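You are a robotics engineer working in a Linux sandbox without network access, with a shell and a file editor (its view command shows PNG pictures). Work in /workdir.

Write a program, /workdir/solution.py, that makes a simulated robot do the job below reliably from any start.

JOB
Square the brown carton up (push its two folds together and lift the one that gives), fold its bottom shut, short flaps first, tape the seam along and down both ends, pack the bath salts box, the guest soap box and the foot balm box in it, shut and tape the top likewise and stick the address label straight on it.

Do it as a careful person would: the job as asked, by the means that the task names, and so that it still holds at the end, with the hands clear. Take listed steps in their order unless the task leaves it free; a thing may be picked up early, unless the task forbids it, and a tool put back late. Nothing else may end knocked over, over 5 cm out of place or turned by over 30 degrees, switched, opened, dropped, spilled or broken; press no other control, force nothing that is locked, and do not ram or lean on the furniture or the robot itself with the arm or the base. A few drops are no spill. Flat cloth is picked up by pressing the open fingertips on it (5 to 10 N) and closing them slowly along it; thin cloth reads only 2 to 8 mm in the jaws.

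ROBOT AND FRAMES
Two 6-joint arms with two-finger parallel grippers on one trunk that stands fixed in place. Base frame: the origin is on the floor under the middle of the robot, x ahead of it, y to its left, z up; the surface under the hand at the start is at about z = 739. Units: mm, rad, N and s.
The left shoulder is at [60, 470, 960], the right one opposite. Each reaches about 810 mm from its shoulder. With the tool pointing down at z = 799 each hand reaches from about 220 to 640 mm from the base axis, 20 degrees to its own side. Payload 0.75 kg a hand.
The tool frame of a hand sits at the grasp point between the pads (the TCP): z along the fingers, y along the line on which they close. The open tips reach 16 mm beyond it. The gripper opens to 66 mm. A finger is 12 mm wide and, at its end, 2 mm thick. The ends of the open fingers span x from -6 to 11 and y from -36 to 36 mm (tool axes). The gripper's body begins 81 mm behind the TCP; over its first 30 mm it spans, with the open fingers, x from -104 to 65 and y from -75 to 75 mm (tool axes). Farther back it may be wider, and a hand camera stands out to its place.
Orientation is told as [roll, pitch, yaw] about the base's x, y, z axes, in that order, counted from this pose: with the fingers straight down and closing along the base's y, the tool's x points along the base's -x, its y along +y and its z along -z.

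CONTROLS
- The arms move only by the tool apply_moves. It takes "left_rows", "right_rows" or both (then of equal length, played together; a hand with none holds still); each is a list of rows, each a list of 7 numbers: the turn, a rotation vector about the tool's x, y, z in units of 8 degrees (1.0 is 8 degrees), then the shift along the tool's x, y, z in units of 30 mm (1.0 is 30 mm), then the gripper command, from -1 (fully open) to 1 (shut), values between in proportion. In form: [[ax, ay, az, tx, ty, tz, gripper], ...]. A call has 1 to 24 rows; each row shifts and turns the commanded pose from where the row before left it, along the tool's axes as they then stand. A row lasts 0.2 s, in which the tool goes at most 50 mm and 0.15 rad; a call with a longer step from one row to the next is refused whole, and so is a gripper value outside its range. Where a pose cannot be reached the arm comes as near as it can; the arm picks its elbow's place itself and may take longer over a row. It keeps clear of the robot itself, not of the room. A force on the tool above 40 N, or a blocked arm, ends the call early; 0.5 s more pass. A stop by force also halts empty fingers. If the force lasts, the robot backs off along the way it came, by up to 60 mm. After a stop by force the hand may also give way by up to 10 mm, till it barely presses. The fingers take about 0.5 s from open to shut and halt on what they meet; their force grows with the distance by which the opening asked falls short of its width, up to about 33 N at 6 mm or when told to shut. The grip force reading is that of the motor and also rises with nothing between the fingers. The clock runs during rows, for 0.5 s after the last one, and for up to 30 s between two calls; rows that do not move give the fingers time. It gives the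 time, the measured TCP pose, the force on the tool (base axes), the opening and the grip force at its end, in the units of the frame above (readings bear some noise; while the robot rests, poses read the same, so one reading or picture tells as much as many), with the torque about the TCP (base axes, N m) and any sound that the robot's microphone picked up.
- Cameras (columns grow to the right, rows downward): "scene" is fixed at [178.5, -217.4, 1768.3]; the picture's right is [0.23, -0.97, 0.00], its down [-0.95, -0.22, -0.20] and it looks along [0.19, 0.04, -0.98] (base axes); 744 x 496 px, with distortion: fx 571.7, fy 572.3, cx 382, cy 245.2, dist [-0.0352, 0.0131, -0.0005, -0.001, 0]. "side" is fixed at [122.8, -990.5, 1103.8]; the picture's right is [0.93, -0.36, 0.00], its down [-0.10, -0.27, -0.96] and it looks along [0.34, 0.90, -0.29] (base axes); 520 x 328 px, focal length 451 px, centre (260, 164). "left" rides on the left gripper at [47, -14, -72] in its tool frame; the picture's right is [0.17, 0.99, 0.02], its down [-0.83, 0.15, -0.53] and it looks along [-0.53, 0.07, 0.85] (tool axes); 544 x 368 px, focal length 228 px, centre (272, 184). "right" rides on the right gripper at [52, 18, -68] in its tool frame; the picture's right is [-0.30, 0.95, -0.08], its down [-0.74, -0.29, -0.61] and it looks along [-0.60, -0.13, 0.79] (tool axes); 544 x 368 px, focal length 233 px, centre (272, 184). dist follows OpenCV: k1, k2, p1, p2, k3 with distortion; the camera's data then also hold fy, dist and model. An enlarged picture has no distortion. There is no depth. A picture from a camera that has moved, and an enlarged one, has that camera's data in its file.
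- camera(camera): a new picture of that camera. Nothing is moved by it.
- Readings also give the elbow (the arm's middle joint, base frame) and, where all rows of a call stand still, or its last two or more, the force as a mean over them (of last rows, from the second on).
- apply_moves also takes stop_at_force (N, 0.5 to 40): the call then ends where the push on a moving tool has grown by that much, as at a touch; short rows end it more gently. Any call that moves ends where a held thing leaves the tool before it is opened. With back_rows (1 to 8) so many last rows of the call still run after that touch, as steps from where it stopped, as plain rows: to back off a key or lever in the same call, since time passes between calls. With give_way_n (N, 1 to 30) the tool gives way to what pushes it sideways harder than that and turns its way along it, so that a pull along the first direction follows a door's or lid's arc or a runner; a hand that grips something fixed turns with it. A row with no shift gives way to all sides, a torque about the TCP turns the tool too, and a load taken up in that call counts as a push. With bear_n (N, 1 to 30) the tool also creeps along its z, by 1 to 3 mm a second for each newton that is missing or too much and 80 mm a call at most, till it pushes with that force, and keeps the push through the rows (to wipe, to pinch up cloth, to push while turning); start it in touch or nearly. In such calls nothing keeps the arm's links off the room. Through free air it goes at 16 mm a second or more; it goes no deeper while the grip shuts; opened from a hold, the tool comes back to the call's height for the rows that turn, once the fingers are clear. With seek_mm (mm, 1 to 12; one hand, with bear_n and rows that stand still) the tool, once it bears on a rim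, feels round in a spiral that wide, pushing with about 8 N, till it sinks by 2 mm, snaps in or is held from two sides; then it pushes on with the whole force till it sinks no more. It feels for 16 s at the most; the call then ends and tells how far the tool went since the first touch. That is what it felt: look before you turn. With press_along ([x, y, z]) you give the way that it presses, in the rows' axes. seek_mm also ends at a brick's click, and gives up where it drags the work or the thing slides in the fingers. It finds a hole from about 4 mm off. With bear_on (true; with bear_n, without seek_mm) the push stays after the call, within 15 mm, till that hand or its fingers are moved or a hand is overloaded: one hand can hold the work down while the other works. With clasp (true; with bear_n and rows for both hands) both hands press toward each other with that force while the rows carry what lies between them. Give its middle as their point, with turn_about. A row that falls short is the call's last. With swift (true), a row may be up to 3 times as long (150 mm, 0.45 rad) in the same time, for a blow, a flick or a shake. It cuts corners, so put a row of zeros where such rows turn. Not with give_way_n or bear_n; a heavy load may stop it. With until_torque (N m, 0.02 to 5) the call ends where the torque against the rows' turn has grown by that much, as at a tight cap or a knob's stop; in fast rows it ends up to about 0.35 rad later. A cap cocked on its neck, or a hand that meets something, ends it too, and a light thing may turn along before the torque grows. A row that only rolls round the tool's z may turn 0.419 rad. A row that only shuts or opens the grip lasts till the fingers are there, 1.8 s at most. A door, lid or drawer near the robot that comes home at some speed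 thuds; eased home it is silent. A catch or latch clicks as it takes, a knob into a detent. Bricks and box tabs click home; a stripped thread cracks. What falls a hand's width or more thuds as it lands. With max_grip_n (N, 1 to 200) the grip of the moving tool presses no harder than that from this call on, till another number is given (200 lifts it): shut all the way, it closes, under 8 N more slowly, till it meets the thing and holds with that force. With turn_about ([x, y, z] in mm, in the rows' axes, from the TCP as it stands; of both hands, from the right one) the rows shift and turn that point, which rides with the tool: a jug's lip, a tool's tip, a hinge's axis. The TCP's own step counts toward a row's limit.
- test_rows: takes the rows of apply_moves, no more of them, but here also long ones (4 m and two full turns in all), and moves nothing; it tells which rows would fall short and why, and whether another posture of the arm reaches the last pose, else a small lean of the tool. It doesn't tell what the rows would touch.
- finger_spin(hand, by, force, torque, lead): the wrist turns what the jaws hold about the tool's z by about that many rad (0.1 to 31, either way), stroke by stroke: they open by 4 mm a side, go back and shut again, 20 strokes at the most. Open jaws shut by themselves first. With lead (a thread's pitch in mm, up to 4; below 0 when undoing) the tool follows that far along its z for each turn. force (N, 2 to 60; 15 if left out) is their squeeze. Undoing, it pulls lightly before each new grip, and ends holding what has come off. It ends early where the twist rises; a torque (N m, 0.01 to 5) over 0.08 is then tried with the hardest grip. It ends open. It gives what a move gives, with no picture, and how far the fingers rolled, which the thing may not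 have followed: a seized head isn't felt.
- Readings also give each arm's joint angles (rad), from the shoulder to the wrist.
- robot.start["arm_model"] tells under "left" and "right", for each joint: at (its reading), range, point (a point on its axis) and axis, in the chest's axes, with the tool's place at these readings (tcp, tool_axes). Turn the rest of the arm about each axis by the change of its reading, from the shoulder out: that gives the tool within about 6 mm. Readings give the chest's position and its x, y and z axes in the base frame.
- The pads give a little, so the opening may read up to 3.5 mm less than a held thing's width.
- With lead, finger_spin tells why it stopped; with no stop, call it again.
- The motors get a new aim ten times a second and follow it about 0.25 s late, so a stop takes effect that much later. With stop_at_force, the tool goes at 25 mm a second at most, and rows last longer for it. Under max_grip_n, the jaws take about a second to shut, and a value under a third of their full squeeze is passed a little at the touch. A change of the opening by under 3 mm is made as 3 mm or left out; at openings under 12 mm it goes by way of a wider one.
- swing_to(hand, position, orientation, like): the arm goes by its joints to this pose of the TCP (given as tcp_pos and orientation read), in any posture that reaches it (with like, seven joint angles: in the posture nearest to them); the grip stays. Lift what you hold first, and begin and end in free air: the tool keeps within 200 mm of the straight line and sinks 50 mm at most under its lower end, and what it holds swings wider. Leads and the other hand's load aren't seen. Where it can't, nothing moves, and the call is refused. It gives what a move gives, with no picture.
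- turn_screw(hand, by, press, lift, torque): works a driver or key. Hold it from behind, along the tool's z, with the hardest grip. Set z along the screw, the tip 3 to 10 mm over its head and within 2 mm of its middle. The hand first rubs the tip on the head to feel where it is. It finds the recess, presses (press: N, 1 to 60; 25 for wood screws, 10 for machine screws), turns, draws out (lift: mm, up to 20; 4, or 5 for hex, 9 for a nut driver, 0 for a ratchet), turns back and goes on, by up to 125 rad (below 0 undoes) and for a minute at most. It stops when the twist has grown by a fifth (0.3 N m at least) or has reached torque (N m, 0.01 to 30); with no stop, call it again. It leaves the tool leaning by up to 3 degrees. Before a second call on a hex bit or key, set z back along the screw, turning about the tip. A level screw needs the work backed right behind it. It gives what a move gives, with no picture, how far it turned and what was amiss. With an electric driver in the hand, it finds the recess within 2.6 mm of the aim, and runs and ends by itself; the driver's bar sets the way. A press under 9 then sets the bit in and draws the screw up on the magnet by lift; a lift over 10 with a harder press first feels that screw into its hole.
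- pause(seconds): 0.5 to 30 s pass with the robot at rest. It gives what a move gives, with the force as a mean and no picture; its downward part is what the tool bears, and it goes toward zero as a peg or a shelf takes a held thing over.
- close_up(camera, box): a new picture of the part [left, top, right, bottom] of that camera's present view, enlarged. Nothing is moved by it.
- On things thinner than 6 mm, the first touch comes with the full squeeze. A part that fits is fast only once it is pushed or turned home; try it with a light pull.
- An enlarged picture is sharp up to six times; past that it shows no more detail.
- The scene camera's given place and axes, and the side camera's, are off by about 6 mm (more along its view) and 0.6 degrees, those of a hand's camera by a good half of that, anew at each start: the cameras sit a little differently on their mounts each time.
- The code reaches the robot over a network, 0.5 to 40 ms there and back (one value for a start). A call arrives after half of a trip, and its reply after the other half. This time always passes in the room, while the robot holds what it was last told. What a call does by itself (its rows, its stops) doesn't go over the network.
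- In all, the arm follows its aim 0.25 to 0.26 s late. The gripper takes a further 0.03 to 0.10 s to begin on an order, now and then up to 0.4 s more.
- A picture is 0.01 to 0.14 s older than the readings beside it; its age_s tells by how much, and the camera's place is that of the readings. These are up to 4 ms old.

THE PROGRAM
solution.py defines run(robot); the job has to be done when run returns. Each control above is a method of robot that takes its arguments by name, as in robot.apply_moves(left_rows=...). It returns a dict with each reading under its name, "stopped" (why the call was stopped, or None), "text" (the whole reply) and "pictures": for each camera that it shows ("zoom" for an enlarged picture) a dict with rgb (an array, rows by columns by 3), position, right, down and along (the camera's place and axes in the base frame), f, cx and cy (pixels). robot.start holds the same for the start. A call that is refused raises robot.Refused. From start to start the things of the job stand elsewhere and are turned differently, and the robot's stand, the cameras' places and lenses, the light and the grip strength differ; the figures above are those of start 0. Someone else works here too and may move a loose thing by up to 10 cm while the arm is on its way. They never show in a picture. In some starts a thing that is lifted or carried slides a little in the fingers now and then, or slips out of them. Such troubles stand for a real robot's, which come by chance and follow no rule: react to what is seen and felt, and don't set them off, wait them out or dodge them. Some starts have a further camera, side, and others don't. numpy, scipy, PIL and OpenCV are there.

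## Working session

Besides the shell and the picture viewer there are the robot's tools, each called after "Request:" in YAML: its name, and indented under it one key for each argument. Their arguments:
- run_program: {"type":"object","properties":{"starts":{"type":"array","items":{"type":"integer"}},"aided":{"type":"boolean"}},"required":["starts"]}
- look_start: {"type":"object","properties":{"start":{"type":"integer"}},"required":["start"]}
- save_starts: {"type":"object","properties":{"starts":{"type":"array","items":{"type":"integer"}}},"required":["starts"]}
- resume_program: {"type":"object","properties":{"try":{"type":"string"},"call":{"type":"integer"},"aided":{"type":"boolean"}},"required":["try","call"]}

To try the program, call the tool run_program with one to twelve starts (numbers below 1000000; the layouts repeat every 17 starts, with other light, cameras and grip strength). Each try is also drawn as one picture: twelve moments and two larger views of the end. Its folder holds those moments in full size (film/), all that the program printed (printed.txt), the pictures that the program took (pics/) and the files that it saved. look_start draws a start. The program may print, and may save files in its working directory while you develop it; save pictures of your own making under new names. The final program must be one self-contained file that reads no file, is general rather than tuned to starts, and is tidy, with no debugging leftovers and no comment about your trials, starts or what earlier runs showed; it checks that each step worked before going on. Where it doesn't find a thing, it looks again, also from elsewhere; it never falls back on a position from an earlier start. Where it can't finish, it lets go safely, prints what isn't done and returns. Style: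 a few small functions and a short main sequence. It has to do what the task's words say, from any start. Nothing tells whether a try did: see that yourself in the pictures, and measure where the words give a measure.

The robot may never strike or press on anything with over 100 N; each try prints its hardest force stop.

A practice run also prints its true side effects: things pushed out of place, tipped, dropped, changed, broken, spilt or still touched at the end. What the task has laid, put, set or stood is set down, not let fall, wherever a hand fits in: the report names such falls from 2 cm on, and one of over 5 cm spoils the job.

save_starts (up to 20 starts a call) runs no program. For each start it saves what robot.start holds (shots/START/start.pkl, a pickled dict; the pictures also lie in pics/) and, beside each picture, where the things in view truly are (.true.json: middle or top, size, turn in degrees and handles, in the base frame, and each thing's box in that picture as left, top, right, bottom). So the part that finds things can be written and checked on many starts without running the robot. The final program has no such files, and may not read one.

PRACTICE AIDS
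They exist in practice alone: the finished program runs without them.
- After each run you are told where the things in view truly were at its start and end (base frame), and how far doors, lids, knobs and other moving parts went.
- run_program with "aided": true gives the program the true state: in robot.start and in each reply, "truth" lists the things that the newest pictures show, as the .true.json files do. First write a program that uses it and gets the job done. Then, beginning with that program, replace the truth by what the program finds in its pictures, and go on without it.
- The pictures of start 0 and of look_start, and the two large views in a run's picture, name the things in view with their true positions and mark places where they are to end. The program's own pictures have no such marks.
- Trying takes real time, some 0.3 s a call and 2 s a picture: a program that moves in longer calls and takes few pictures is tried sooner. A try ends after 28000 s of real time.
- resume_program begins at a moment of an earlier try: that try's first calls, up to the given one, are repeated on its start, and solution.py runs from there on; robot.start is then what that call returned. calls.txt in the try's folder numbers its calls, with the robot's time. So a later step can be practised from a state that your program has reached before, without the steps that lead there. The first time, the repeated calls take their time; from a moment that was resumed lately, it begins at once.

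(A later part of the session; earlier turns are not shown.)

Request:
run_program:
  starts: [72,73,74,75,76,77,78,79,80,81,82,83]

```text
start 72: the program ran to its end; ended at 1506 s after 766 calls; force stops 0; side effects: none; picture: runs/126_start72/film.png
truly, at the start (base frame, mm): bath salts box middle [356.0, 174.0, 763.0], turned -98.0 degrees; brown carton inside top [448.0, -141.0, 820.0], turned -125.0 degrees; guest soap box middle [463.0, 300.0, 758.0], turned 178.0 degrees; foot balm box middle [367.0, 39.0, 761.0], turned -101.0 degrees; address label middle [503.0, 50.0, 817.0], turned -100.0 degrees; brown carton back wall middle [398.0, -289.0, 752.0], turned to 178.0 degrees (shut 90.0, open 0.0); brown carton back bottom flap middle [325.0, -238.0, 752.0], turned to 0.0 degrees (shut 90.0, open 0.0); brown carton right wall middle [378.0, -318.0, 746.0], turned to 2.0 degrees (shut 90.0, open 0.0); brown carton back top flap middle [470.0, -340.0, 752.0], turned to 0.0 degrees (shut 90.0, open 0.0); brown carton left wall middle [505.0, -138.0, 750.0], turned to 2.0 degrees (shut 90.0, open 0.0); brown carton right bottom flap middle [308.0, -269.0, 746.0], turned to -0.0 degrees (shut 90.0, open 0.0); brown carton front bottom flap middle [412.0, -115.0, 743.0], turned to 0.0 degrees (shut 90.0, open 0.0); brown carton right top flap middle [447.0, -367.0, 746.0], turned to -0.0 degrees (shut 90.0, open 0.0); brown carton left bottom flap middle [435.0, -89.0, 750.0], turned to 0.0 degrees (shut 90.0, open 0.0); brown carton front top flap middle [557.0, -218.0, 743.0], turned to 0.0 degrees (shut 90.0, open 0.0); brown carton left top flap middle [574.0, -187.0, 750.0], turned to 0.0 degrees (shut 90.0, open 0.0)
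truly, at the end (base frame, mm): brown carton middle [458.0, -104.0, 794.0], turned -54.0 degrees; bath salts box middle [405.0, -142.0, 805.0], turned -143.0 degrees; brown carton inside top [396.0, -149.0, 749.0], turned -54.0 degrees; guest soap box middle [405.0, -111.0, 764.0], turned 36.0 degrees; foot balm box middle [435.0, -155.0, 767.0], turned -144.0 degrees; address label middle [412.0, -135.0, 846.0], turned -144.0 degrees; red tape gun middle [435.0, -533.0, 770.0], turned -45.0 degrees
truly, parts that move: brown carton back wall turns from 90 (shut) to 0 (open) degrees: 178 at the start, 45 to 178 on the way, 90.5 at the end; brown carton back bottom flap turns from 90 (shut) to 0 (open) degrees: 0 at the start, -3.8 to 90.3 on the way, 90 at the end; brown carton right wall turns from 90 (shut) to 0 (open) degrees: 2 at the start, 2 to 135 on the way, 89.5 at the end; brown carton back top flap turns from 90 (shut) to 0 (open) degrees: 0 at the start, -0.9 to 90.4 on the way, 90.3 at the end; brown carton left wall turns from 90 (shut) to 0 (open) degrees: 2 at the start, 2 to 135 on the way, 89.5 at the end; brown carton right bottom flap turns from 90 (shut) to 0 (open) degrees: -0 at the start, -0.7 to 151.3 on the way, 89.7 at the end; brown carton front bottom flap turns from 90 (shut) to 0 (open) degrees: 0 at the start, -0.9 to 90.3 on the way, 90 at the end; brown carton right top flap turns from 90 (shut) to 0 (open) degrees: -0 at the start, -0.5 to 152.9 on the way, 91.5 at the end

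start 73: the program ran to its end; ended at 1315 s after 647 calls; force stops 0; side effects: none; picture: runs/126_start73/film.png
truly, at the start (base frame, mm): brown carton middle [502.0, -165.0, 736.0], turned -89.0 degrees; bath salts box middle [459.0, 61.0, 754.0], turned 167.0 degrees; brown carton inside top [457.0, -166.0, 812.0], turned -89.0 degrees; guest soap box middle [629.0, 200.0, 749.0], turned -11.0 degrees; foot balm box middle [427.0, 206.0, 752.0], turned 76.0 degrees; address label middle [619.0, 83.0, 809.0], turned -106.0 degrees; brown carton front bottom flap middle [413.0, -167.0, 736.0], turned to 0.0 degrees (shut 90.0, open 0.0); brown carton left bottom flap middle [416.0, -132.0, 742.0], turned to 0.0 degrees (shut 90.0, open 0.0); brown carton back bottom flap middle [417.0, -317.0, 745.0], turned to 0.0 degrees (shut 90.0, open 0.0); brown carton right bottom flap middle [421.0, -352.0, 738.0], turned to -0.0 degrees (shut 90.0, open 0.0); brown carton left wall middle [501.0, -130.0, 742.0], turned to 2.0 degrees (shut 90.0, open 0.0); brown carton back wall middle [505.0, -315.0, 745.0], turned to 178.0 degrees (shut 90.0, open 0.0); label feeder middle [643.0, 76.0, 771.0], turned -106.0 degrees; brown carton right wall middle [506.0, -350.0, 738.0], turned to 2.0 degrees (shut 90.0, open 0.0); brown carton left top flap middle [586.0, -128.0, 742.0], turned to 0.0 degrees (shut 90.0, open 0.0); brown carton front top flap middle [591.0, -163.0, 736.0], turned to 0.0 degrees (shut 90.0, open 0.0)
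truly, at the end (base frame, mm): brown carton middle [482.0, -102.0, 786.0], turned -54.0 degrees; bath salts box middle [428.0, -145.0, 793.0], turned 39.0 degrees; brown carton inside top [420.0, -148.0, 742.0], turned -54.0 degrees; guest soap box middle [428.0, -115.0, 755.0], turned -143.0 degrees; foot balm box middle [459.0, -154.0, 758.0], turned 37.0 degrees; address label middle [438.0, -133.0, 839.0], turned -144.0 degrees; red tape gun middle [482.0, -551.0, 763.0], turned -48.0 degrees
truly, parts that move: brown carton front bottom flap turns from 90 (shut) to 0 (open) degrees: 0 at the start, -0.1 to 90.3 on the way, 90 at the end; brown carton left bottom flap turns from 90 (shut) to 0 (open) degrees: 0 at the start, -0.7 to 153.4 on the way, 89.7 at the end; brown carton back bottom flap turns from 90 (shut) to 0 (open) degrees: 0 at the start, -4.3 to 90.3 on the way, 90 at the end; brown carton right bottom flap turns from 90 (shut) to 0 (open) degrees: -0 at the start, -0 to 149.5 on the way, 89.7 at the end; brown carton left wall turns from 90 (shut) to 0 (open) degrees: 2 at the start, 2 to 135 on the way, 87.4 at the end; brown carton back wall turns from 90 (shut) to 0 (open) degrees: 178 at the start, 45 to 178 on the way, 92.6 at the end; brown carton right wall turns from 90 (shut) to 0 (open) degrees: 2 at the start, 2 to 135 on the way, 87.4 at the end; brown carton left top flap turns from 90 (shut) to 0 (open) degrees: 0 at the start, -0.1 to 151.4 on the way, 90.8 at the end

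start 74: the program ran to its end; ended at 1253 s after 596 calls; force stops 0; side effects: none; picture: runs/126_start74/film.png
truly, at the start (base frame, mm): brown carton middle [452.0, -114.0, 748.0], turned -101.0 degrees; bath salts box middle [458.0, 103.0, 766.0], turned 2.0 degrees; brown carton inside top [408.0, -105.0, 825.0], turned -101.0 degrees; guest soap box middle [444.0, 351.0, 761.0], turned 78.0 degrees; foot balm box middle [525.0, 187.0, 764.0], turned 13.0 degrees; address label middle [653.0, 134.0, 822.0], turned -60.0 degrees; brown carton left bottom flap middle [376.0, -63.0, 755.0], turned to 0.0 degrees (shut 90.0, open 0.0); brown carton front bottom flap middle [365.0, -96.0, 748.0], turned to 0.0 degrees (shut 90.0, open 0.0); brown carton back bottom flap middle [335.0, -243.0, 757.0], turned to 0.0 degrees (shut 90.0, open 0.0); brown carton left wall middle [459.0, -79.0, 755.0], turned to 2.0 degrees (shut 90.0, open 0.0); brown carton back wall middle [422.0, -261.0, 757.0], turned to 178.0 degrees (shut 90.0, open 0.0); brown carton left top flap middle [542.0, -96.0, 755.0], turned to 0.0 degrees (shut 90.0, open 0.0); brown carton front top flap middle [539.0, -132.0, 748.0], turned to 0.0 degrees (shut 90.0, open 0.0); label feeder middle [676.0, 147.0, 784.0], turned -60.0 degrees
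truly, at the end (base frame, mm): brown carton middle [465.0, -113.0, 799.0], turned -51.0 degrees; bath salts box middle [415.0, -159.0, 803.0], turned 40.0 degrees; brown carton inside top [405.0, -161.0, 754.0], turned -51.0 degrees; guest soap box middle [417.0, -125.0, 767.0], turned -141.0 degrees; foot balm box middle [443.0, -167.0, 770.0], turned 40.0 degrees; address label middle [653.0, 134.0, 822.0], turned -60.0 degrees; red tape gun middle [519.0, -552.0, 775.0], turned 5.0 degrees
truly, parts that move: brown carton left bottom flap turns from 90 (shut) to 0 (open) degrees: 0 at the start, 0 to 145.7 on the way, 89.7 at the end; brown carton front bottom flap turns from 90 (shut) to 0 (open) degrees: 0 at the start, -0.1 to 90.3 on the way, 90 at the end; brown carton back bottom flap turns from 90 (shut) to 0 (open) degrees: 0 at the start, -3.6 to 90.3 on the way, 90 at the end; brown carton left wall turns from 90 (shut) to 0 (open) degrees: 2 at the start, 2 to 135 on the way, 88.6 at the end; brown carton back wall turns from 90 (shut) to 0 (open) degrees: 178 at the start, 45 to 178 on the way, 91.4 at the end; brown carton left top flap turns from 90 (shut) to 0 (open) degrees: 0 at the start, 0 to 146.6 on the way, 90 at the end; brown carton front top flap turns from 90 (shut) to 0 (open) degrees: 0 at the start, -0.2 to 90.3 on the way, 90.3 at the end; brown carton back top flap turns from 90 (shut) to 0 (open) degrees: 0 at the start, 0 to 90.3 on the way, 90.3 at the end
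Stopped because a thing slipped out of the fingers. Not done: shutting and taping the top, sticking the label on, putting the tape gun back.

start 75: the program ran to its end; ended at 1449 s after 746 calls; force stops 0; side effects: none; picture: runs/126_start75/film.png
truly, at the start (base frame, mm): brown carton middle [434.0, -194.0, 733.0], turned -83.0 degrees; bath salts box middle [392.0, 104.0, 750.0], turned -117.0 degrees; brown carton inside top [390.0, -200.0, 810.0], turned -83.0 degrees; guest soap box middle [255.0, 130.0, 745.0], turned 160.0 degrees; foot balm box middle [461.0, 235.0, 748.0], turned 50.0 degrees; address label middle [550.0, 89.0, 806.0], turned -101.0 degrees; brown carton left bottom flap middle [346.0, -170.0, 739.0], turned to 0.0 degrees (shut 90.0, open 0.0); brown carton front bottom flap middle [346.0, -205.0, 733.0], turned to 0.0 degrees (shut 90.0, open 0.0); brown carton back bottom flap middle [364.0, -354.0, 742.0], turned to 0.0 degrees (shut 90.0, open 0.0); brown carton left wall middle [430.0, -160.0, 739.0], turned to 2.0 degrees (shut 90.0, open 0.0); brown carton back wall middle [453.0, -343.0, 742.0], turned to 178.0 degrees (shut 90.0, open 0.0); brown carton right bottom flap middle [372.0, -388.0, 735.0], turned to -0.0 degrees (shut 90.0, open 0.0); brown carton left top flap middle [514.0, -149.0, 739.0], turned to 0.0 degrees (shut 90.0, open 0.0); brown carton front top flap middle [522.0, -184.0, 733.0], turned to 0.0 degrees (shut 90.0, open 0.0); label feeder middle [575.0, 85.0, 769.0], turned -101.0 degrees; brown carton back top flap middle [541.0, -332.0, 742.0], turned to 0.0 degrees (shut 90.0, open 0.0)
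truly, at the end (base frame, mm): brown carton middle [467.0, -98.0, 783.0], turned -50.0 degrees; bath salts box middle [415.0, -142.0, 787.0], turned -138.0 degrees; brown carton inside top [408.0, -148.0, 739.0], turned -50.0 degrees; guest soap box middle [408.0, -112.0, 752.0], turned 42.0 degrees; foot balm box middle [445.0, -149.0, 754.0], turned 43.0 degrees; address label middle [428.0, -133.0, 836.0], turned -140.0 degrees
truly, parts that move: brown carton left bottom flap turns from 90 (shut) to 0 (open) degrees: 0 at the start, -0.4 to 151.3 on the way, 89.7 at the end; brown carton front bottom flap turns from 90 (shut) to 0 (open) degrees: 0 at the start, -0.1 to 90.4 on the way, 90 at the end; brown carton back bottom flap turns from 90 (shut) to 0 (open) degrees: 0 at the start, -3.8 to 90.4 on the way, 90 at the end; brown carton left wall turns from 90 (shut) to 0 (open) degrees: 2 at the start, 2 to 135 on the way, 88.3 at the end; brown carton back wall turns from 90 (shut) to 0 (open) degrees: 178 at the start, 45 to 178 on the way, 91.7 at the end; brown carton right bottom flap turns from 90 (shut) to 0 (open) degrees: -0 at the start, -0 to 152.7 on the way, 89.7 at the end; brown carton left top flap turns from 90 (shut) to 0 (open) degrees: 0 at the start, -1 to 151.6 on the way, 90.9 at the end; brown carton front top flap turns from 90 (shut) to 0 (open) degrees: 0 at the start, -0.2 to 90.4 on the way, 90.4 at the end

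start 76: the program ran to its end; ended at 1298 s after 603 calls; force stops 2, the hardest at 40 N; side effects: none; picture: runs/126_start76/film.png
truly, at the start (base frame, mm): brown carton middle [495.0, -66.0, 741.0], turned -76.0 degrees; bath salts box middle [458.0, 141.0, 758.0], turned -160.0 degrees; brown carton inside top [451.0, -77.0, 818.0], turned -76.0 degrees; guest soap box middle [328.0, 153.0, 754.0], turned -63.0 degrees; foot balm box middle [361.0, 325.0, 756.0], turned 5.0 degrees; address label middle [503.0, 329.0, 814.0], turned -91.0 degrees; brown carton left bottom flap middle [404.0, -53.0, 747.0], turned to 0.0 degrees (shut 90.0, open 0.0); brown carton front bottom flap middle [408.0, -88.0, 741.0], turned to 0.0 degrees (shut 90.0, open 0.0); brown carton left wall middle [486.0, -32.0, 747.0], turned to 2.0 degrees (shut 90.0, open 0.0); label feeder middle [529.0, 328.0, 777.0], turned -91.0 degrees; brown carton back bottom flap middle [445.0, -233.0, 750.0], turned to 0.0 degrees (shut 90.0, open 0.0); brown carton left top flap middle [569.0, -11.0, 747.0], turned to 0.0 degrees (shut 90.0, open 0.0); brown carton back wall middle [531.0, -212.0, 750.0], turned to 178.0 degrees (shut 90.0, open 0.0); brown carton right bottom flap middle [457.0, -266.0, 744.0], turned to -0.0 degrees (shut 90.0, open 0.0); brown carton front top flap middle [581.0, -45.0, 741.0], turned to 0.0 degrees (shut 90.0, open 0.0); brown carton right wall middle [540.0, -246.0, 744.0], turned to 2.0 degrees (shut 90.0, open 0.0)
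truly, at the end (base frame, mm): brown carton middle [380.0, -244.0, 866.0], turned -44.0 degrees; bath salts box middle [458.0, 141.0, 758.0], turned -160.0 degrees; brown carton inside top [433.0, -189.0, 910.0], turned -44.0 degrees; guest soap box middle [328.0, 153.0, 754.0], turned -63.0 degrees; foot balm box middle [361.0, 325.0, 756.0], turned 5.0 degrees; address label middle [503.0, 329.0, 814.0], turned -91.0 degrees
truly, parts that move: brown carton left bottom flap turns from 90 (shut) to 0 (open) degrees: 0 at the start, 0 to 150.6 on the way, 90.1 at the end; brown carton front bottom flap turns from 90 (shut) to 0 (open) degrees: 0 at the start, -0.1 to 90.3 on the way, 90.3 at the end; brown carton left wall turns from 90 (shut) to 0 (open) degrees: 2 at the start, 2 to 135 on the way, 87.4 at the end; brown carton back bottom flap turns from 90 (shut) to 0 (open) degrees: 0 at the start, -4 to 90.3 on the way, 90.3 at the end; brown carton left top flap turns from 90 (shut) to 0 (open) degrees: 0 at the start, 0 to 0 on the way, -0 at the end; brown carton back wall turns from 90 (shut) to 0 (open) degrees: 178 at the start, 45 to 178 on the way, 92.6 at the end; brown carton right bottom flap turns from 90 (shut) to 0 (open) degrees: -0 at the start, -0.3 to 149.1 on the way, 90 at the end; brown carton front top flap turns from 90 (shut) to 0 (open) degrees: 0 at the start, -0.2 to 2.6 on the way, 0.7 at the end
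Stopped because the tape does not cover the seam and both ends. Not done: shutting and taping the bottom, turning the carton over, packing the boxes, shutting and taping the top, sticking the label on, putting the tape gun back.

start 77: the program ran to its end; ended at 1373 s after 703 calls; force stops 0; side effects: none; picture: runs/126_start77/film.png
truly, at the start (base frame, mm): brown carton middle [496.0, -114.0, 742.0], turned -115.0 degrees; bath salts box middle [481.0, 155.0, 759.0], turned 175.0 degrees; brown carton inside top [455.0, -96.0, 819.0], turned -115.0 degrees; guest soap box middle [498.0, 246.0, 754.0], turned 164.0 degrees; foot balm box middle [373.0, 59.0, 757.0], turned 59.0 degrees; address label middle [652.0, 77.0, 815.0], turned -110.0 degrees; brown carton back bottom flap middle [352.0, -214.0, 751.0], turned to 0.0 degrees (shut 90.0, open 0.0); brown carton right bottom flap middle [341.0, -247.0, 744.0], turned to -0.0 degrees (shut 90.0, open 0.0); brown carton back wall middle [433.0, -251.0, 751.0], turned to 178.0 degrees (shut 90.0, open 0.0); brown carton front bottom flap middle [415.0, -77.0, 742.0], turned to 0.0 degrees (shut 90.0, open 0.0); brown carton left bottom flap middle [433.0, -47.0, 748.0], turned to 0.0 degrees (shut 90.0, open 0.0); brown carton back top flap middle [514.0, -287.0, 751.0], turned to 0.0 degrees (shut 90.0, open 0.0); brown carton left wall middle [510.0, -82.0, 748.0], turned to 2.0 degrees (shut 90.0, open 0.0); brown carton front top flap middle [576.0, -151.0, 742.0], turned to 0.0 degrees (shut 90.0, open 0.0); brown carton left top flap middle [587.0, -118.0, 748.0], turned to 0.0 degrees (shut 90.0, open 0.0); label feeder middle [677.0, 68.0, 778.0], turned -110.0 degrees
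truly, at the end (base frame, mm): brown carton middle [475.0, -110.0, 792.0], turned -53.0 degrees; bath salts box middle [423.0, -160.0, 796.0], turned -141.0 degrees; brown carton inside top [414.0, -157.0, 748.0], turned -53.0 degrees; guest soap box middle [423.0, -122.0, 760.0], turned 38.0 degrees; foot balm box middle [458.0, -167.0, 764.0], turned 39.0 degrees; address label middle [434.0, -142.0, 845.0], turned -142.0 degrees; red tape gun middle [404.0, -447.0, 769.0], turned -48.0 degrees
truly, parts that move: brown carton back bottom flap turns from 90 (shut) to 0 (open) degrees: 0 at the start, -4 to 90.3 on the way, 90 at the end; brown carton right bottom flap turns from 90 (shut) to 0 (open) degrees: -0 at the start, -0.5 to 149.3 on the way, 89.7 at the end; brown carton back wall turns from 90 (shut) to 0 (open) degrees: 178 at the start, 45 to 178 on the way, 91.8 at the end; brown carton front bottom flap turns from 90 (shut) to 0 (open) degrees: 0 at the start, -0.3 to 90.3 on the way, 90 at the end; brown carton left bottom flap turns from 90 (shut) to 0 (open) degrees: 0 at the start, 0 to 148.6 on the way, 89.7 at the end; brown carton back top flap turns from 90 (shut) to 0 (open) degrees: 0 at the start, -0.1 to 90.3 on the way, 90.2 at the end; brown carton left wall turns from 90 (shut) to 0 (open) degrees: 2 at the start, 2 to 135 on the way, 88.2 at the end; brown carton front top flap turns from 90 (shut) to 0 (open) degrees: 0 at the start, -0.3 to 90.3 on the way, 90.3 at the end

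start 78: the program ran to its end; ended at 1613 s after 781 calls; force stops 0; side effects: none; picture: runs/126_start78/film.png
truly, at the start (base frame, mm): brown carton middle [427.0, -240.0, 732.0], turned -96.0 degrees; bath salts box middle [400.0, -50.0, 750.0], turned -159.0 degrees; brown carton inside top [382.0, -235.0, 809.0], turned -96.0 degrees; guest soap box middle [377.0, 179.0, 745.0], turned -82.0 degrees; foot balm box middle [347.0, 63.0, 748.0], turned 11.0 degrees; address label middle [553.0, -10.0, 806.0], turned -91.0 degrees; brown carton back wall middle [410.0, -389.0, 741.0], turned to 178.0 degrees (shut 90.0, open 0.0); brown carton back top flap middle [498.0, -399.0, 741.0], turned to 0.0 degrees (shut 90.0, open 0.0); brown carton right wall middle [406.0, -424.0, 735.0], turned to 2.0 degrees (shut 90.0, open 0.0); brown carton right top flap middle [491.0, -433.0, 735.0], turned to -0.0 degrees (shut 90.0, open 0.0); brown carton front top flap middle [515.0, -250.0, 732.0], turned to 0.0 degrees (shut 90.0, open 0.0); brown carton back bottom flap middle [322.0, -379.0, 741.0], turned to 0.0 degrees (shut 90.0, open 0.0); brown carton left wall middle [430.0, -205.0, 739.0], turned to 2.0 degrees (shut 90.0, open 0.0); brown carton left top flap middle [515.0, -215.0, 739.0], turned to 0.0 degrees (shut 90.0, open 0.0); brown carton right bottom flap middle [322.0, -415.0, 735.0], turned to -0.0 degrees (shut 90.0, open 0.0); brown carton front bottom flap middle [338.0, -230.0, 732.0], turned to 0.0 degrees (shut 90.0, open 0.0)
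truly, at the end (base frame, mm): brown carton middle [500.0, -99.0, 783.0], turned -50.0 degrees; bath salts box middle [447.0, -148.0, 788.0], turned -138.0 degrees; brown carton inside top [441.0, -148.0, 738.0], turned -50.0 degrees; guest soap box middle [443.0, -114.0, 751.0], turned -139.0 degrees; foot balm box middle [475.0, -158.0, 754.0], turned -138.0 degrees; address label middle [461.0, -137.0, 836.0], turned -140.0 degrees; red tape gun middle [431.0, -643.0, 759.0], turned -38.0 degrees
truly, parts that move: brown carton back wall turns from 90 (shut) to 0 (open) degrees: 178 at the start, 45 to 178 on the way, 92.3 at the end; brown carton back top flap turns from 90 (shut) to 0 (open) degrees: 0 at the start, 0 to 90.3 on the way, 90.2 at the end; brown carton right wall turns from 90 (shut) to 0 (open) degrees: 2 at the start, 2 to 135 on the way, 87.7 at the end; brown carton right top flap turns from 90 (shut) to 0 (open) degrees: -0 at the start, -0 to 148.5 on the way, 90.1 at the end; brown carton front top flap turns from 90 (shut) to 0 (open) degrees: 0 at the start, -1 to 90.3 on the way, 90.3 at the end; brown carton back bottom flap turns from 90 (shut) to 0 (open) degrees: 0 at the start, -3.7 to 90.3 on the way, 90 at the end; brown carton left wall turns from 90 (shut) to 0 (open) degrees: 2 at the start, 2 to 135 on the way, 87.7 at the end; brown carton left top flap turns from 90 (shut) to 0 (open) degrees: 0 at the start, -0.8 to 150.4 on the way, 90.2 at the end

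start 79: the program ran to its end; ended at 1462 s after 681 calls; force stops 0; side effects: none; picture: runs/126_start79/film.png
truly, at the start (base frame, mm): brown carton middle [336.0, -249.0, 732.0], turned -101.0 degrees; bath salts box middle [402.0, -29.0, 750.0], turned 160.0 degrees; brown carton inside top [293.0, -241.0, 809.0], turned -101.0 degrees; guest soap box middle [421.0, 235.0, 745.0], turned -19.0 degrees; foot balm box middle [350.0, 124.0, 748.0], turned -23.0 degrees; address label middle [570.0, -74.0, 806.0], turned -67.0 degrees; brown carton left wall middle [343.0, -215.0, 739.0], turned to 2.0 degrees (shut 90.0, open 0.0); brown carton left top flap middle [427.0, -232.0, 739.0], turned to 0.0 degrees (shut 90.0, open 0.0); label feeder middle [594.0, -64.0, 768.0], turned -67.0 degrees; brown carton front top flap middle [424.0, -267.0, 732.0], turned to 0.0 degrees (shut 90.0, open 0.0); brown carton left bottom flap middle [260.0, -198.0, 739.0], turned to 0.0 degrees (shut 90.0, open 0.0); brown carton front bottom flap middle [249.0, -232.0, 732.0], turned to 0.0 degrees (shut 90.0, open 0.0); brown carton back wall middle [307.0, -396.0, 741.0], turned to 178.0 degrees (shut 90.0, open 0.0); brown carton back top flap middle [394.0, -414.0, 741.0], turned to 0.0 degrees (shut 90.0, open 0.0); brown carton back bottom flap middle [220.0, -379.0, 741.0], turned to 0.0 degrees (shut 90.0, open 0.0)
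truly, at the end (base frame, mm): brown carton middle [404.0, -145.0, 783.0], turned -55.0 degrees; bath salts box middle [351.0, -186.0, 789.0], turned -143.0 degrees; brown carton inside top [341.0, -190.0, 738.0], turned -55.0 degrees; guest soap box middle [346.0, -157.0, 751.0], turned -143.0 degrees; foot balm box middle [377.0, -198.0, 754.0], turned -143.0 degrees; address label middle [362.0, -177.0, 835.0], turned -144.0 degrees; red tape gun middle [342.0, -628.0, 759.0], turned 3.0 degrees
truly, parts that move: brown carton left wall turns from 90 (shut) to 0 (open) degrees: 2 at the start, 2 to 135 on the way, 88 at the end; brown carton left top flap turns from 90 (shut) to 0 (open) degrees: 0 at the start, -0.5 to 149.1 on the way, 90 at the end; brown carton front top flap turns from 90 (shut) to 0 (open) degrees: 0 at the start, -0.3 to 90.3 on the way, 90.3 at the end; brown carton left bottom flap turns from 90 (shut) to 0 (open) degrees: 0 at the start, 0 to 147.6 on the way, 89.7 at the end; brown carton front bottom flap turns from 90 (shut) to 0 (open) degrees: 0 at the start, -0.3 to 90.3 on the way, 90 at the end; brown carton back wall turns from 90 (shut) to 0 (open) degrees: 178 at the start, 45 to 178 on the way, 92 at the end; brown carton back top flap turns from 90 (shut) to 0 (open) degrees: 0 at the start, -0.4 to 90.3 on the way, 90.2 at the end; brown carton back bottom flap turns from 90 (shut) to 0 (open) degrees: 0 at the start, -4 to 90.3 on the way, 90 at the end

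start 80: the program ran to its end; ended at 1280 s after 616 calls; force stops 0; side effects: none; picture: runs/126_start80/film.png
truly, at the start (base frame, mm): brown carton middle [442.0, -58.0, 732.0], turned -80.0 degrees; bath salts box middle [410.0, 303.0, 750.0], turned -78.0 degrees; brown carton inside top [398.0, -66.0, 809.0], turned -80.0 degrees; guest soap box middle [420.0, 168.0, 745.0], turned 175.0 degrees; foot balm box middle [647.0, 329.0, 748.0], turned 118.0 degrees; address label middle [581.0, 201.0, 806.0], turned -95.0 degrees; brown carton left bottom flap middle [352.0, -39.0, 739.0], turned to 0.0 degrees (shut 90.0, open 0.0); brown carton front bottom flap middle [355.0, -74.0, 732.0], turned to 0.0 degrees (shut 90.0, open 0.0); brown carton left wall middle [436.0, -24.0, 739.0], turned to 2.0 degrees (shut 90.0, open 0.0); brown carton back bottom flap middle [381.0, -222.0, 741.0], turned to 0.0 degrees (shut 90.0, open 0.0); brown carton back wall middle [469.0, -206.0, 741.0], turned to 178.0 degrees (shut 90.0, open 0.0); brown carton right bottom flap middle [391.0, -256.0, 735.0], turned to -0.0 degrees (shut 90.0, open 0.0); brown carton left top flap middle [520.0, -9.0, 739.0], turned to 0.0 degrees (shut 90.0, open 0.0); brown carton right wall middle [475.0, -241.0, 735.0], turned to 2.0 degrees (shut 90.0, open 0.0); brown carton front top flap middle [530.0, -43.0, 732.0], turned to 0.0 degrees (shut 90.0, open 0.0); brown carton back top flap middle [556.0, -190.0, 741.0], turned to 0.0 degrees (shut 90.0, open 0.0)
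truly, at the end (base frame, mm): brown carton middle [469.0, -109.0, 783.0], turned -51.0 degrees; bath salts box middle [418.0, -153.0, 787.0], turned -140.0 degrees; brown carton inside top [409.0, -157.0, 738.0], turned -51.0 degrees; guest soap box middle [412.0, -124.0, 751.0], turned 40.0 degrees; address label middle [429.0, -138.0, 835.0], turned -141.0 degrees
truly, parts that move: brown carton left bottom flap turns from 90 (shut) to 0 (open) degrees: 0 at the start, 0 to 149.4 on the way, 89.7 at the end; brown carton front bottom flap turns from 90 (shut) to 0 (open) degrees: 0 at the start, -0.1 to 90.3 on the way, 90 at the end; brown carton left wall turns from 90 (shut) to 0 (open) degrees: 2 at the start, 2 to 135 on the way, 88.5 at the end; brown carton back bottom flap turns from 90 (shut) to 0 (open) degrees: 0 at the start, -4 to 90.3 on the way, 90 at the end; brown carton back wall turns from 90 (shut) to 0 (open) degrees: 178 at the start, 45 to 178 on the way, 91.5 at the end; brown carton right bottom flap turns from 90 (shut) to 0 (open) degrees: -0 at the start, -0 to 149.6 on the way, 89.7 at the end; brown carton left top flap turns from 90 (shut) to 0 (open) degrees: 0 at the start, -0.4 to 149.4 on the way, 90 at the end; brown carton right wall turns from 90 (shut) to 0 (open) degrees: 2 at the start, 2 to 135 on the way, 88.5 at the end

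start 81: the program ran to its end; ended at 1280 s after 618 calls; force stops 0; side effects: none; picture: runs/126_start81/film.png
truly, at the start (base frame, mm): brown carton middle [388.0, -121.0, 735.0], turned -95.0 degrees; bath salts box middle [596.0, 294.0, 753.0], turned -7.0 degrees; brown carton inside top [344.0, -117.0, 812.0], turned -95.0 degrees; guest soap box middle [368.0, 133.0, 748.0], turned 150.0 degrees; foot balm box middle [485.0, 114.0, 751.0], turned 17.0 degrees; address label middle [632.0, 103.0, 808.0], turned -123.0 degrees; brown carton back wall middle [374.0, -270.0, 744.0], turned to 178.0 degrees (shut 90.0, open 0.0); brown carton back bottom flap middle [285.0, -262.0, 744.0], turned to 0.0 degrees (shut 90.0, open 0.0); brown carton left wall middle [391.0, -86.0, 742.0], turned to 2.0 degrees (shut 90.0, open 0.0); brown carton front bottom flap middle [300.0, -113.0, 735.0], turned to 0.0 degrees (shut 90.0, open 0.0); brown carton right wall middle [371.0, -306.0, 738.0], turned to 2.0 degrees (shut 90.0, open 0.0); brown carton back top flap middle [462.0, -279.0, 744.0], turned to 0.0 degrees (shut 90.0, open 0.0); brown carton left bottom flap middle [307.0, -78.0, 742.0], turned to 0.0 degrees (shut 90.0, open 0.0); brown carton front top flap middle [476.0, -130.0, 735.0], turned to 0.0 degrees (shut 90.0, open 0.0); brown carton right bottom flap middle [286.0, -297.0, 738.0], turned to -0.0 degrees (shut 90.0, open 0.0); brown carton left top flap middle [476.0, -94.0, 742.0], turned to 0.0 degrees (shut 90.0, open 0.0)
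truly, at the end (base frame, mm): brown carton middle [476.0, -110.0, 786.0], turned -54.0 degrees; bath salts box middle [423.0, -151.0, 792.0], turned -143.0 degrees; brown carton inside top [414.0, -155.0, 741.0], turned -54.0 degrees; guest soap box middle [424.0, -119.0, 754.0], turned 37.0 degrees; foot balm box middle [451.0, -161.0, 757.0], turned 38.0 degrees; address label middle [435.0, -141.0, 839.0], turned -144.0 degrees; red tape gun middle [499.0, -494.0, 762.0], turned -39.0 degrees
truly, parts that move: brown carton back wall turns from 90 (shut) to 0 (open) degrees: 178 at the start, 45 to 178 on the way, 91.3 at the end; brown carton back bottom flap turns from 90 (shut) to 0 (open) degrees: 0 at the start, -4.2 to 90.4 on the way, 90 at the end; brown carton left wall turns from 90 (shut) to 0 (open) degrees: 2 at the start, 2 to 135 on the way, 88.7 at the end; brown carton front bottom flap turns from 90 (shut) to 0 (open) degrees: 0 at the start, -0.1 to 90.3 on the way, 90 at the end; brown carton right wall turns from 90 (shut) to 0 (open) degrees: 2 at the start, 2 to 135 on the way, 88.7 at the end; brown carton back top flap turns from 90 (shut) to 0 (open) degrees: 0 at the start, 0 to 90.4 on the way, 90.3 at the end; brown carton left bottom flap turns from 90 (shut) to 0 (open) degrees: 0 at the start, -0.5 to 151.2 on the way, 89.7 at the end; brown carton front top flap turns from 90 (shut) to 0 (open) degrees: 0 at the start, 0 to 90.4 on the way, 90.4 at the end

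start 82: the program ran to its end; ended at 1472 s after 706 calls; force stops 1, the hardest at 40 N; side effects: none; picture: runs/126_start82/film.png
truly, at the start (base frame, mm): bath salts box middle [341.0, 128.0, 750.0], turned 56.0 degrees; brown carton inside top [457.0, -233.0, 810.0], turned -115.0 degrees; guest soap box middle [366.0, 12.0, 745.0], turned -128.0 degrees; foot balm box middle [322.0, -102.0, 748.0], turned 116.0 degrees; address label middle [527.0, 10.0, 806.0], turned -55.0 degrees; brown carton back wall middle [434.0, -387.0, 742.0], turned to 178.0 degrees (shut 90.0, open 0.0); brown carton right wall middle [419.0, -419.0, 736.0], turned to 2.0 degrees (shut 90.0, open 0.0); brown carton back bottom flap middle [354.0, -350.0, 742.0], turned to 0.0 degrees (shut 90.0, open 0.0); brown carton back top flap middle [515.0, -425.0, 742.0], turned to 0.0 degrees (shut 90.0, open 0.0); brown carton right bottom flap middle [342.0, -383.0, 736.0], turned to -0.0 degrees (shut 90.0, open 0.0); brown carton right top flap middle [496.0, -455.0, 736.0], turned to -0.0 degrees (shut 90.0, open 0.0); label feeder middle [548.0, 25.0, 769.0], turned -55.0 degrees; brown carton left bottom flap middle [435.0, -184.0, 739.0], turned to 0.0 degrees (shut 90.0, open 0.0); brown carton front bottom flap middle [417.0, -214.0, 733.0], turned to 0.0 degrees (shut 90.0, open 0.0); brown carton front top flap middle [578.0, -289.0, 733.0], turned to 0.0 degrees (shut 90.0, open 0.0); brown carton left wall middle [512.0, -220.0, 739.0], turned to 2.0 degrees (shut 90.0, open 0.0)
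truly, at the end (base frame, mm): brown carton middle [417.0, -142.0, 784.0], turned -49.0 degrees; bath salts box middle [367.0, -188.0, 787.0], turned -137.0 degrees; brown carton inside top [358.0, -192.0, 739.0], turned -49.0 degrees; guest soap box middle [361.0, -156.0, 752.0], turned 43.0 degrees; foot balm box middle [394.0, -197.0, 754.0], turned 43.0 degrees; address label middle [380.0, -180.0, 836.0], turned -139.0 degrees; red tape gun middle [522.0, -662.0, 760.0], turned -16.0 degrees
truly, parts that move: brown carton back wall turns from 90 (shut) to 0 (open) degrees: 178 at the start, 45 to 178 on the way, 92.2 at the end; brown carton right wall turns from 90 (shut) to 0 (open) degrees: 2 at the start, 2 to 135 on the way, 87.8 at the end; brown carton back bottom flap turns from 90 (shut) to 0 (open) degrees: 0 at the start, -3.3 to 90.3 on the way, 90 at the end; brown carton back top flap turns from 90 (shut) to 0 (open) degrees: 0 at the start, 0 to 90.4 on the way, 90.3 at the end; brown carton right bottom flap turns from 90 (shut) to 0 (open) degrees: -0 at the start, -0 to 150 on the way, 89.7 at the end; brown carton right top flap turns from 90 (shut) to 0 (open) degrees: -0 at the start, -0 to 153 on the way, 91.4 at the end; brown carton left bottom flap turns from 90 (shut) to 0 (open) degrees: 0 at the start, 0 to 148.2 on the way, 89.7 at the end; brown carton front bottom flap turns from 90 (shut) to 0 (open) degrees: 0 at the start, -0.1 to 90.3 on the way, 90 at the end

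start 83: the program ran to its end; ended at 1341 s after 649 calls; force stops 0; side effects: none; picture: runs/126_start83/film.png
truly, at the start (base frame, mm): brown carton middle [371.0, -198.0, 732.0], turned -101.0 degrees; bath salts box middle [398.0, 194.0, 751.0], turned 121.0 degrees; brown carton inside top [327.0, -190.0, 809.0], turned -101.0 degrees; guest soap box middle [505.0, 144.0, 746.0], turned -143.0 degrees; foot balm box middle [484.0, -17.0, 749.0], turned -38.0 degrees; address label middle [618.0, 88.0, 806.0], turned -108.0 degrees; brown carton left bottom flap middle [294.0, -148.0, 739.0], turned to 0.0 degrees (shut 90.0, open 0.0); brown carton left wall middle [377.0, -164.0, 739.0], turned to 2.0 degrees (shut 90.0, open 0.0); brown carton front bottom flap middle [283.0, -181.0, 732.0], turned to 0.0 degrees (shut 90.0, open 0.0); brown carton left top flap middle [461.0, -180.0, 739.0], turned to 0.0 degrees (shut 90.0, open 0.0); brown carton front top flap middle [458.0, -215.0, 732.0], turned to 0.0 degrees (shut 90.0, open 0.0); brown carton back bottom flap middle [255.0, -329.0, 741.0], turned to 0.0 degrees (shut 90.0, open 0.0); brown carton back wall middle [342.0, -345.0, 741.0], turned to 178.0 degrees (shut 90.0, open 0.0); label feeder middle [643.0, 79.0, 768.0], turned -108.0 degrees; brown carton back top flap middle [429.0, -362.0, 741.0], turned to 0.0 degrees (shut 90.0, open 0.0)
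truly, at the end (base frame, mm): brown carton middle [454.0, -113.0, 783.0], turned -55.0 degrees; bath salts box middle [398.0, -157.0, 790.0], turned 36.0 degrees; brown carton inside top [391.0, -156.0, 738.0], turned -55.0 degrees; guest soap box middle [401.0, -122.0, 751.0], turned -144.0 degrees; foot balm box middle [427.0, -166.0, 755.0], turned -143.0 degrees; address label middle [410.0, -142.0, 835.0], turned -146.0 degrees; red tape gun middle [383.0, -597.0, 759.0], turned 32.0 degrees
truly, parts that move: brown carton left bottom flap turns from 90 (shut) to 0 (open) degrees: 0 at the start, -0.2 to 151.4 on the way, 89.7 at the end; brown carton left wall turns from 90 (shut) to 0 (open) degrees: 2 at the start, 2 to 135 on the way, 88.1 at the end; brown carton front bottom flap turns from 90 (shut) to 0 (open) degrees: 0 at the start, -0.1 to 90.4 on the way, 90 at the end; brown carton left top flap turns from 90 (shut) to 0 (open) degrees: 0 at the start, -0.9 to 152.6 on the way, 91.7 at the end; brown carton front top flap turns from 90 (shut) to 0 (open) degrees: 0 at the start, -0.2 to 90.4 on the way, 90.4 at the end; brown carton back bottom flap turns from 90 (shut) to 0 (open) degrees: 0 at the start, -3.3 to 90.3 on the way, 90 at the end; brown carton back wall turns from 90 (shut) to 0 (open) degrees: 178 at the start, 45 to 178 on the way, 91.9 at the end; brown carton back top flap turns from 90 (shut) to 0 (open) degrees: 0 at the start, -0.2 to 90.4 on the way, 90.3 at the end
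```

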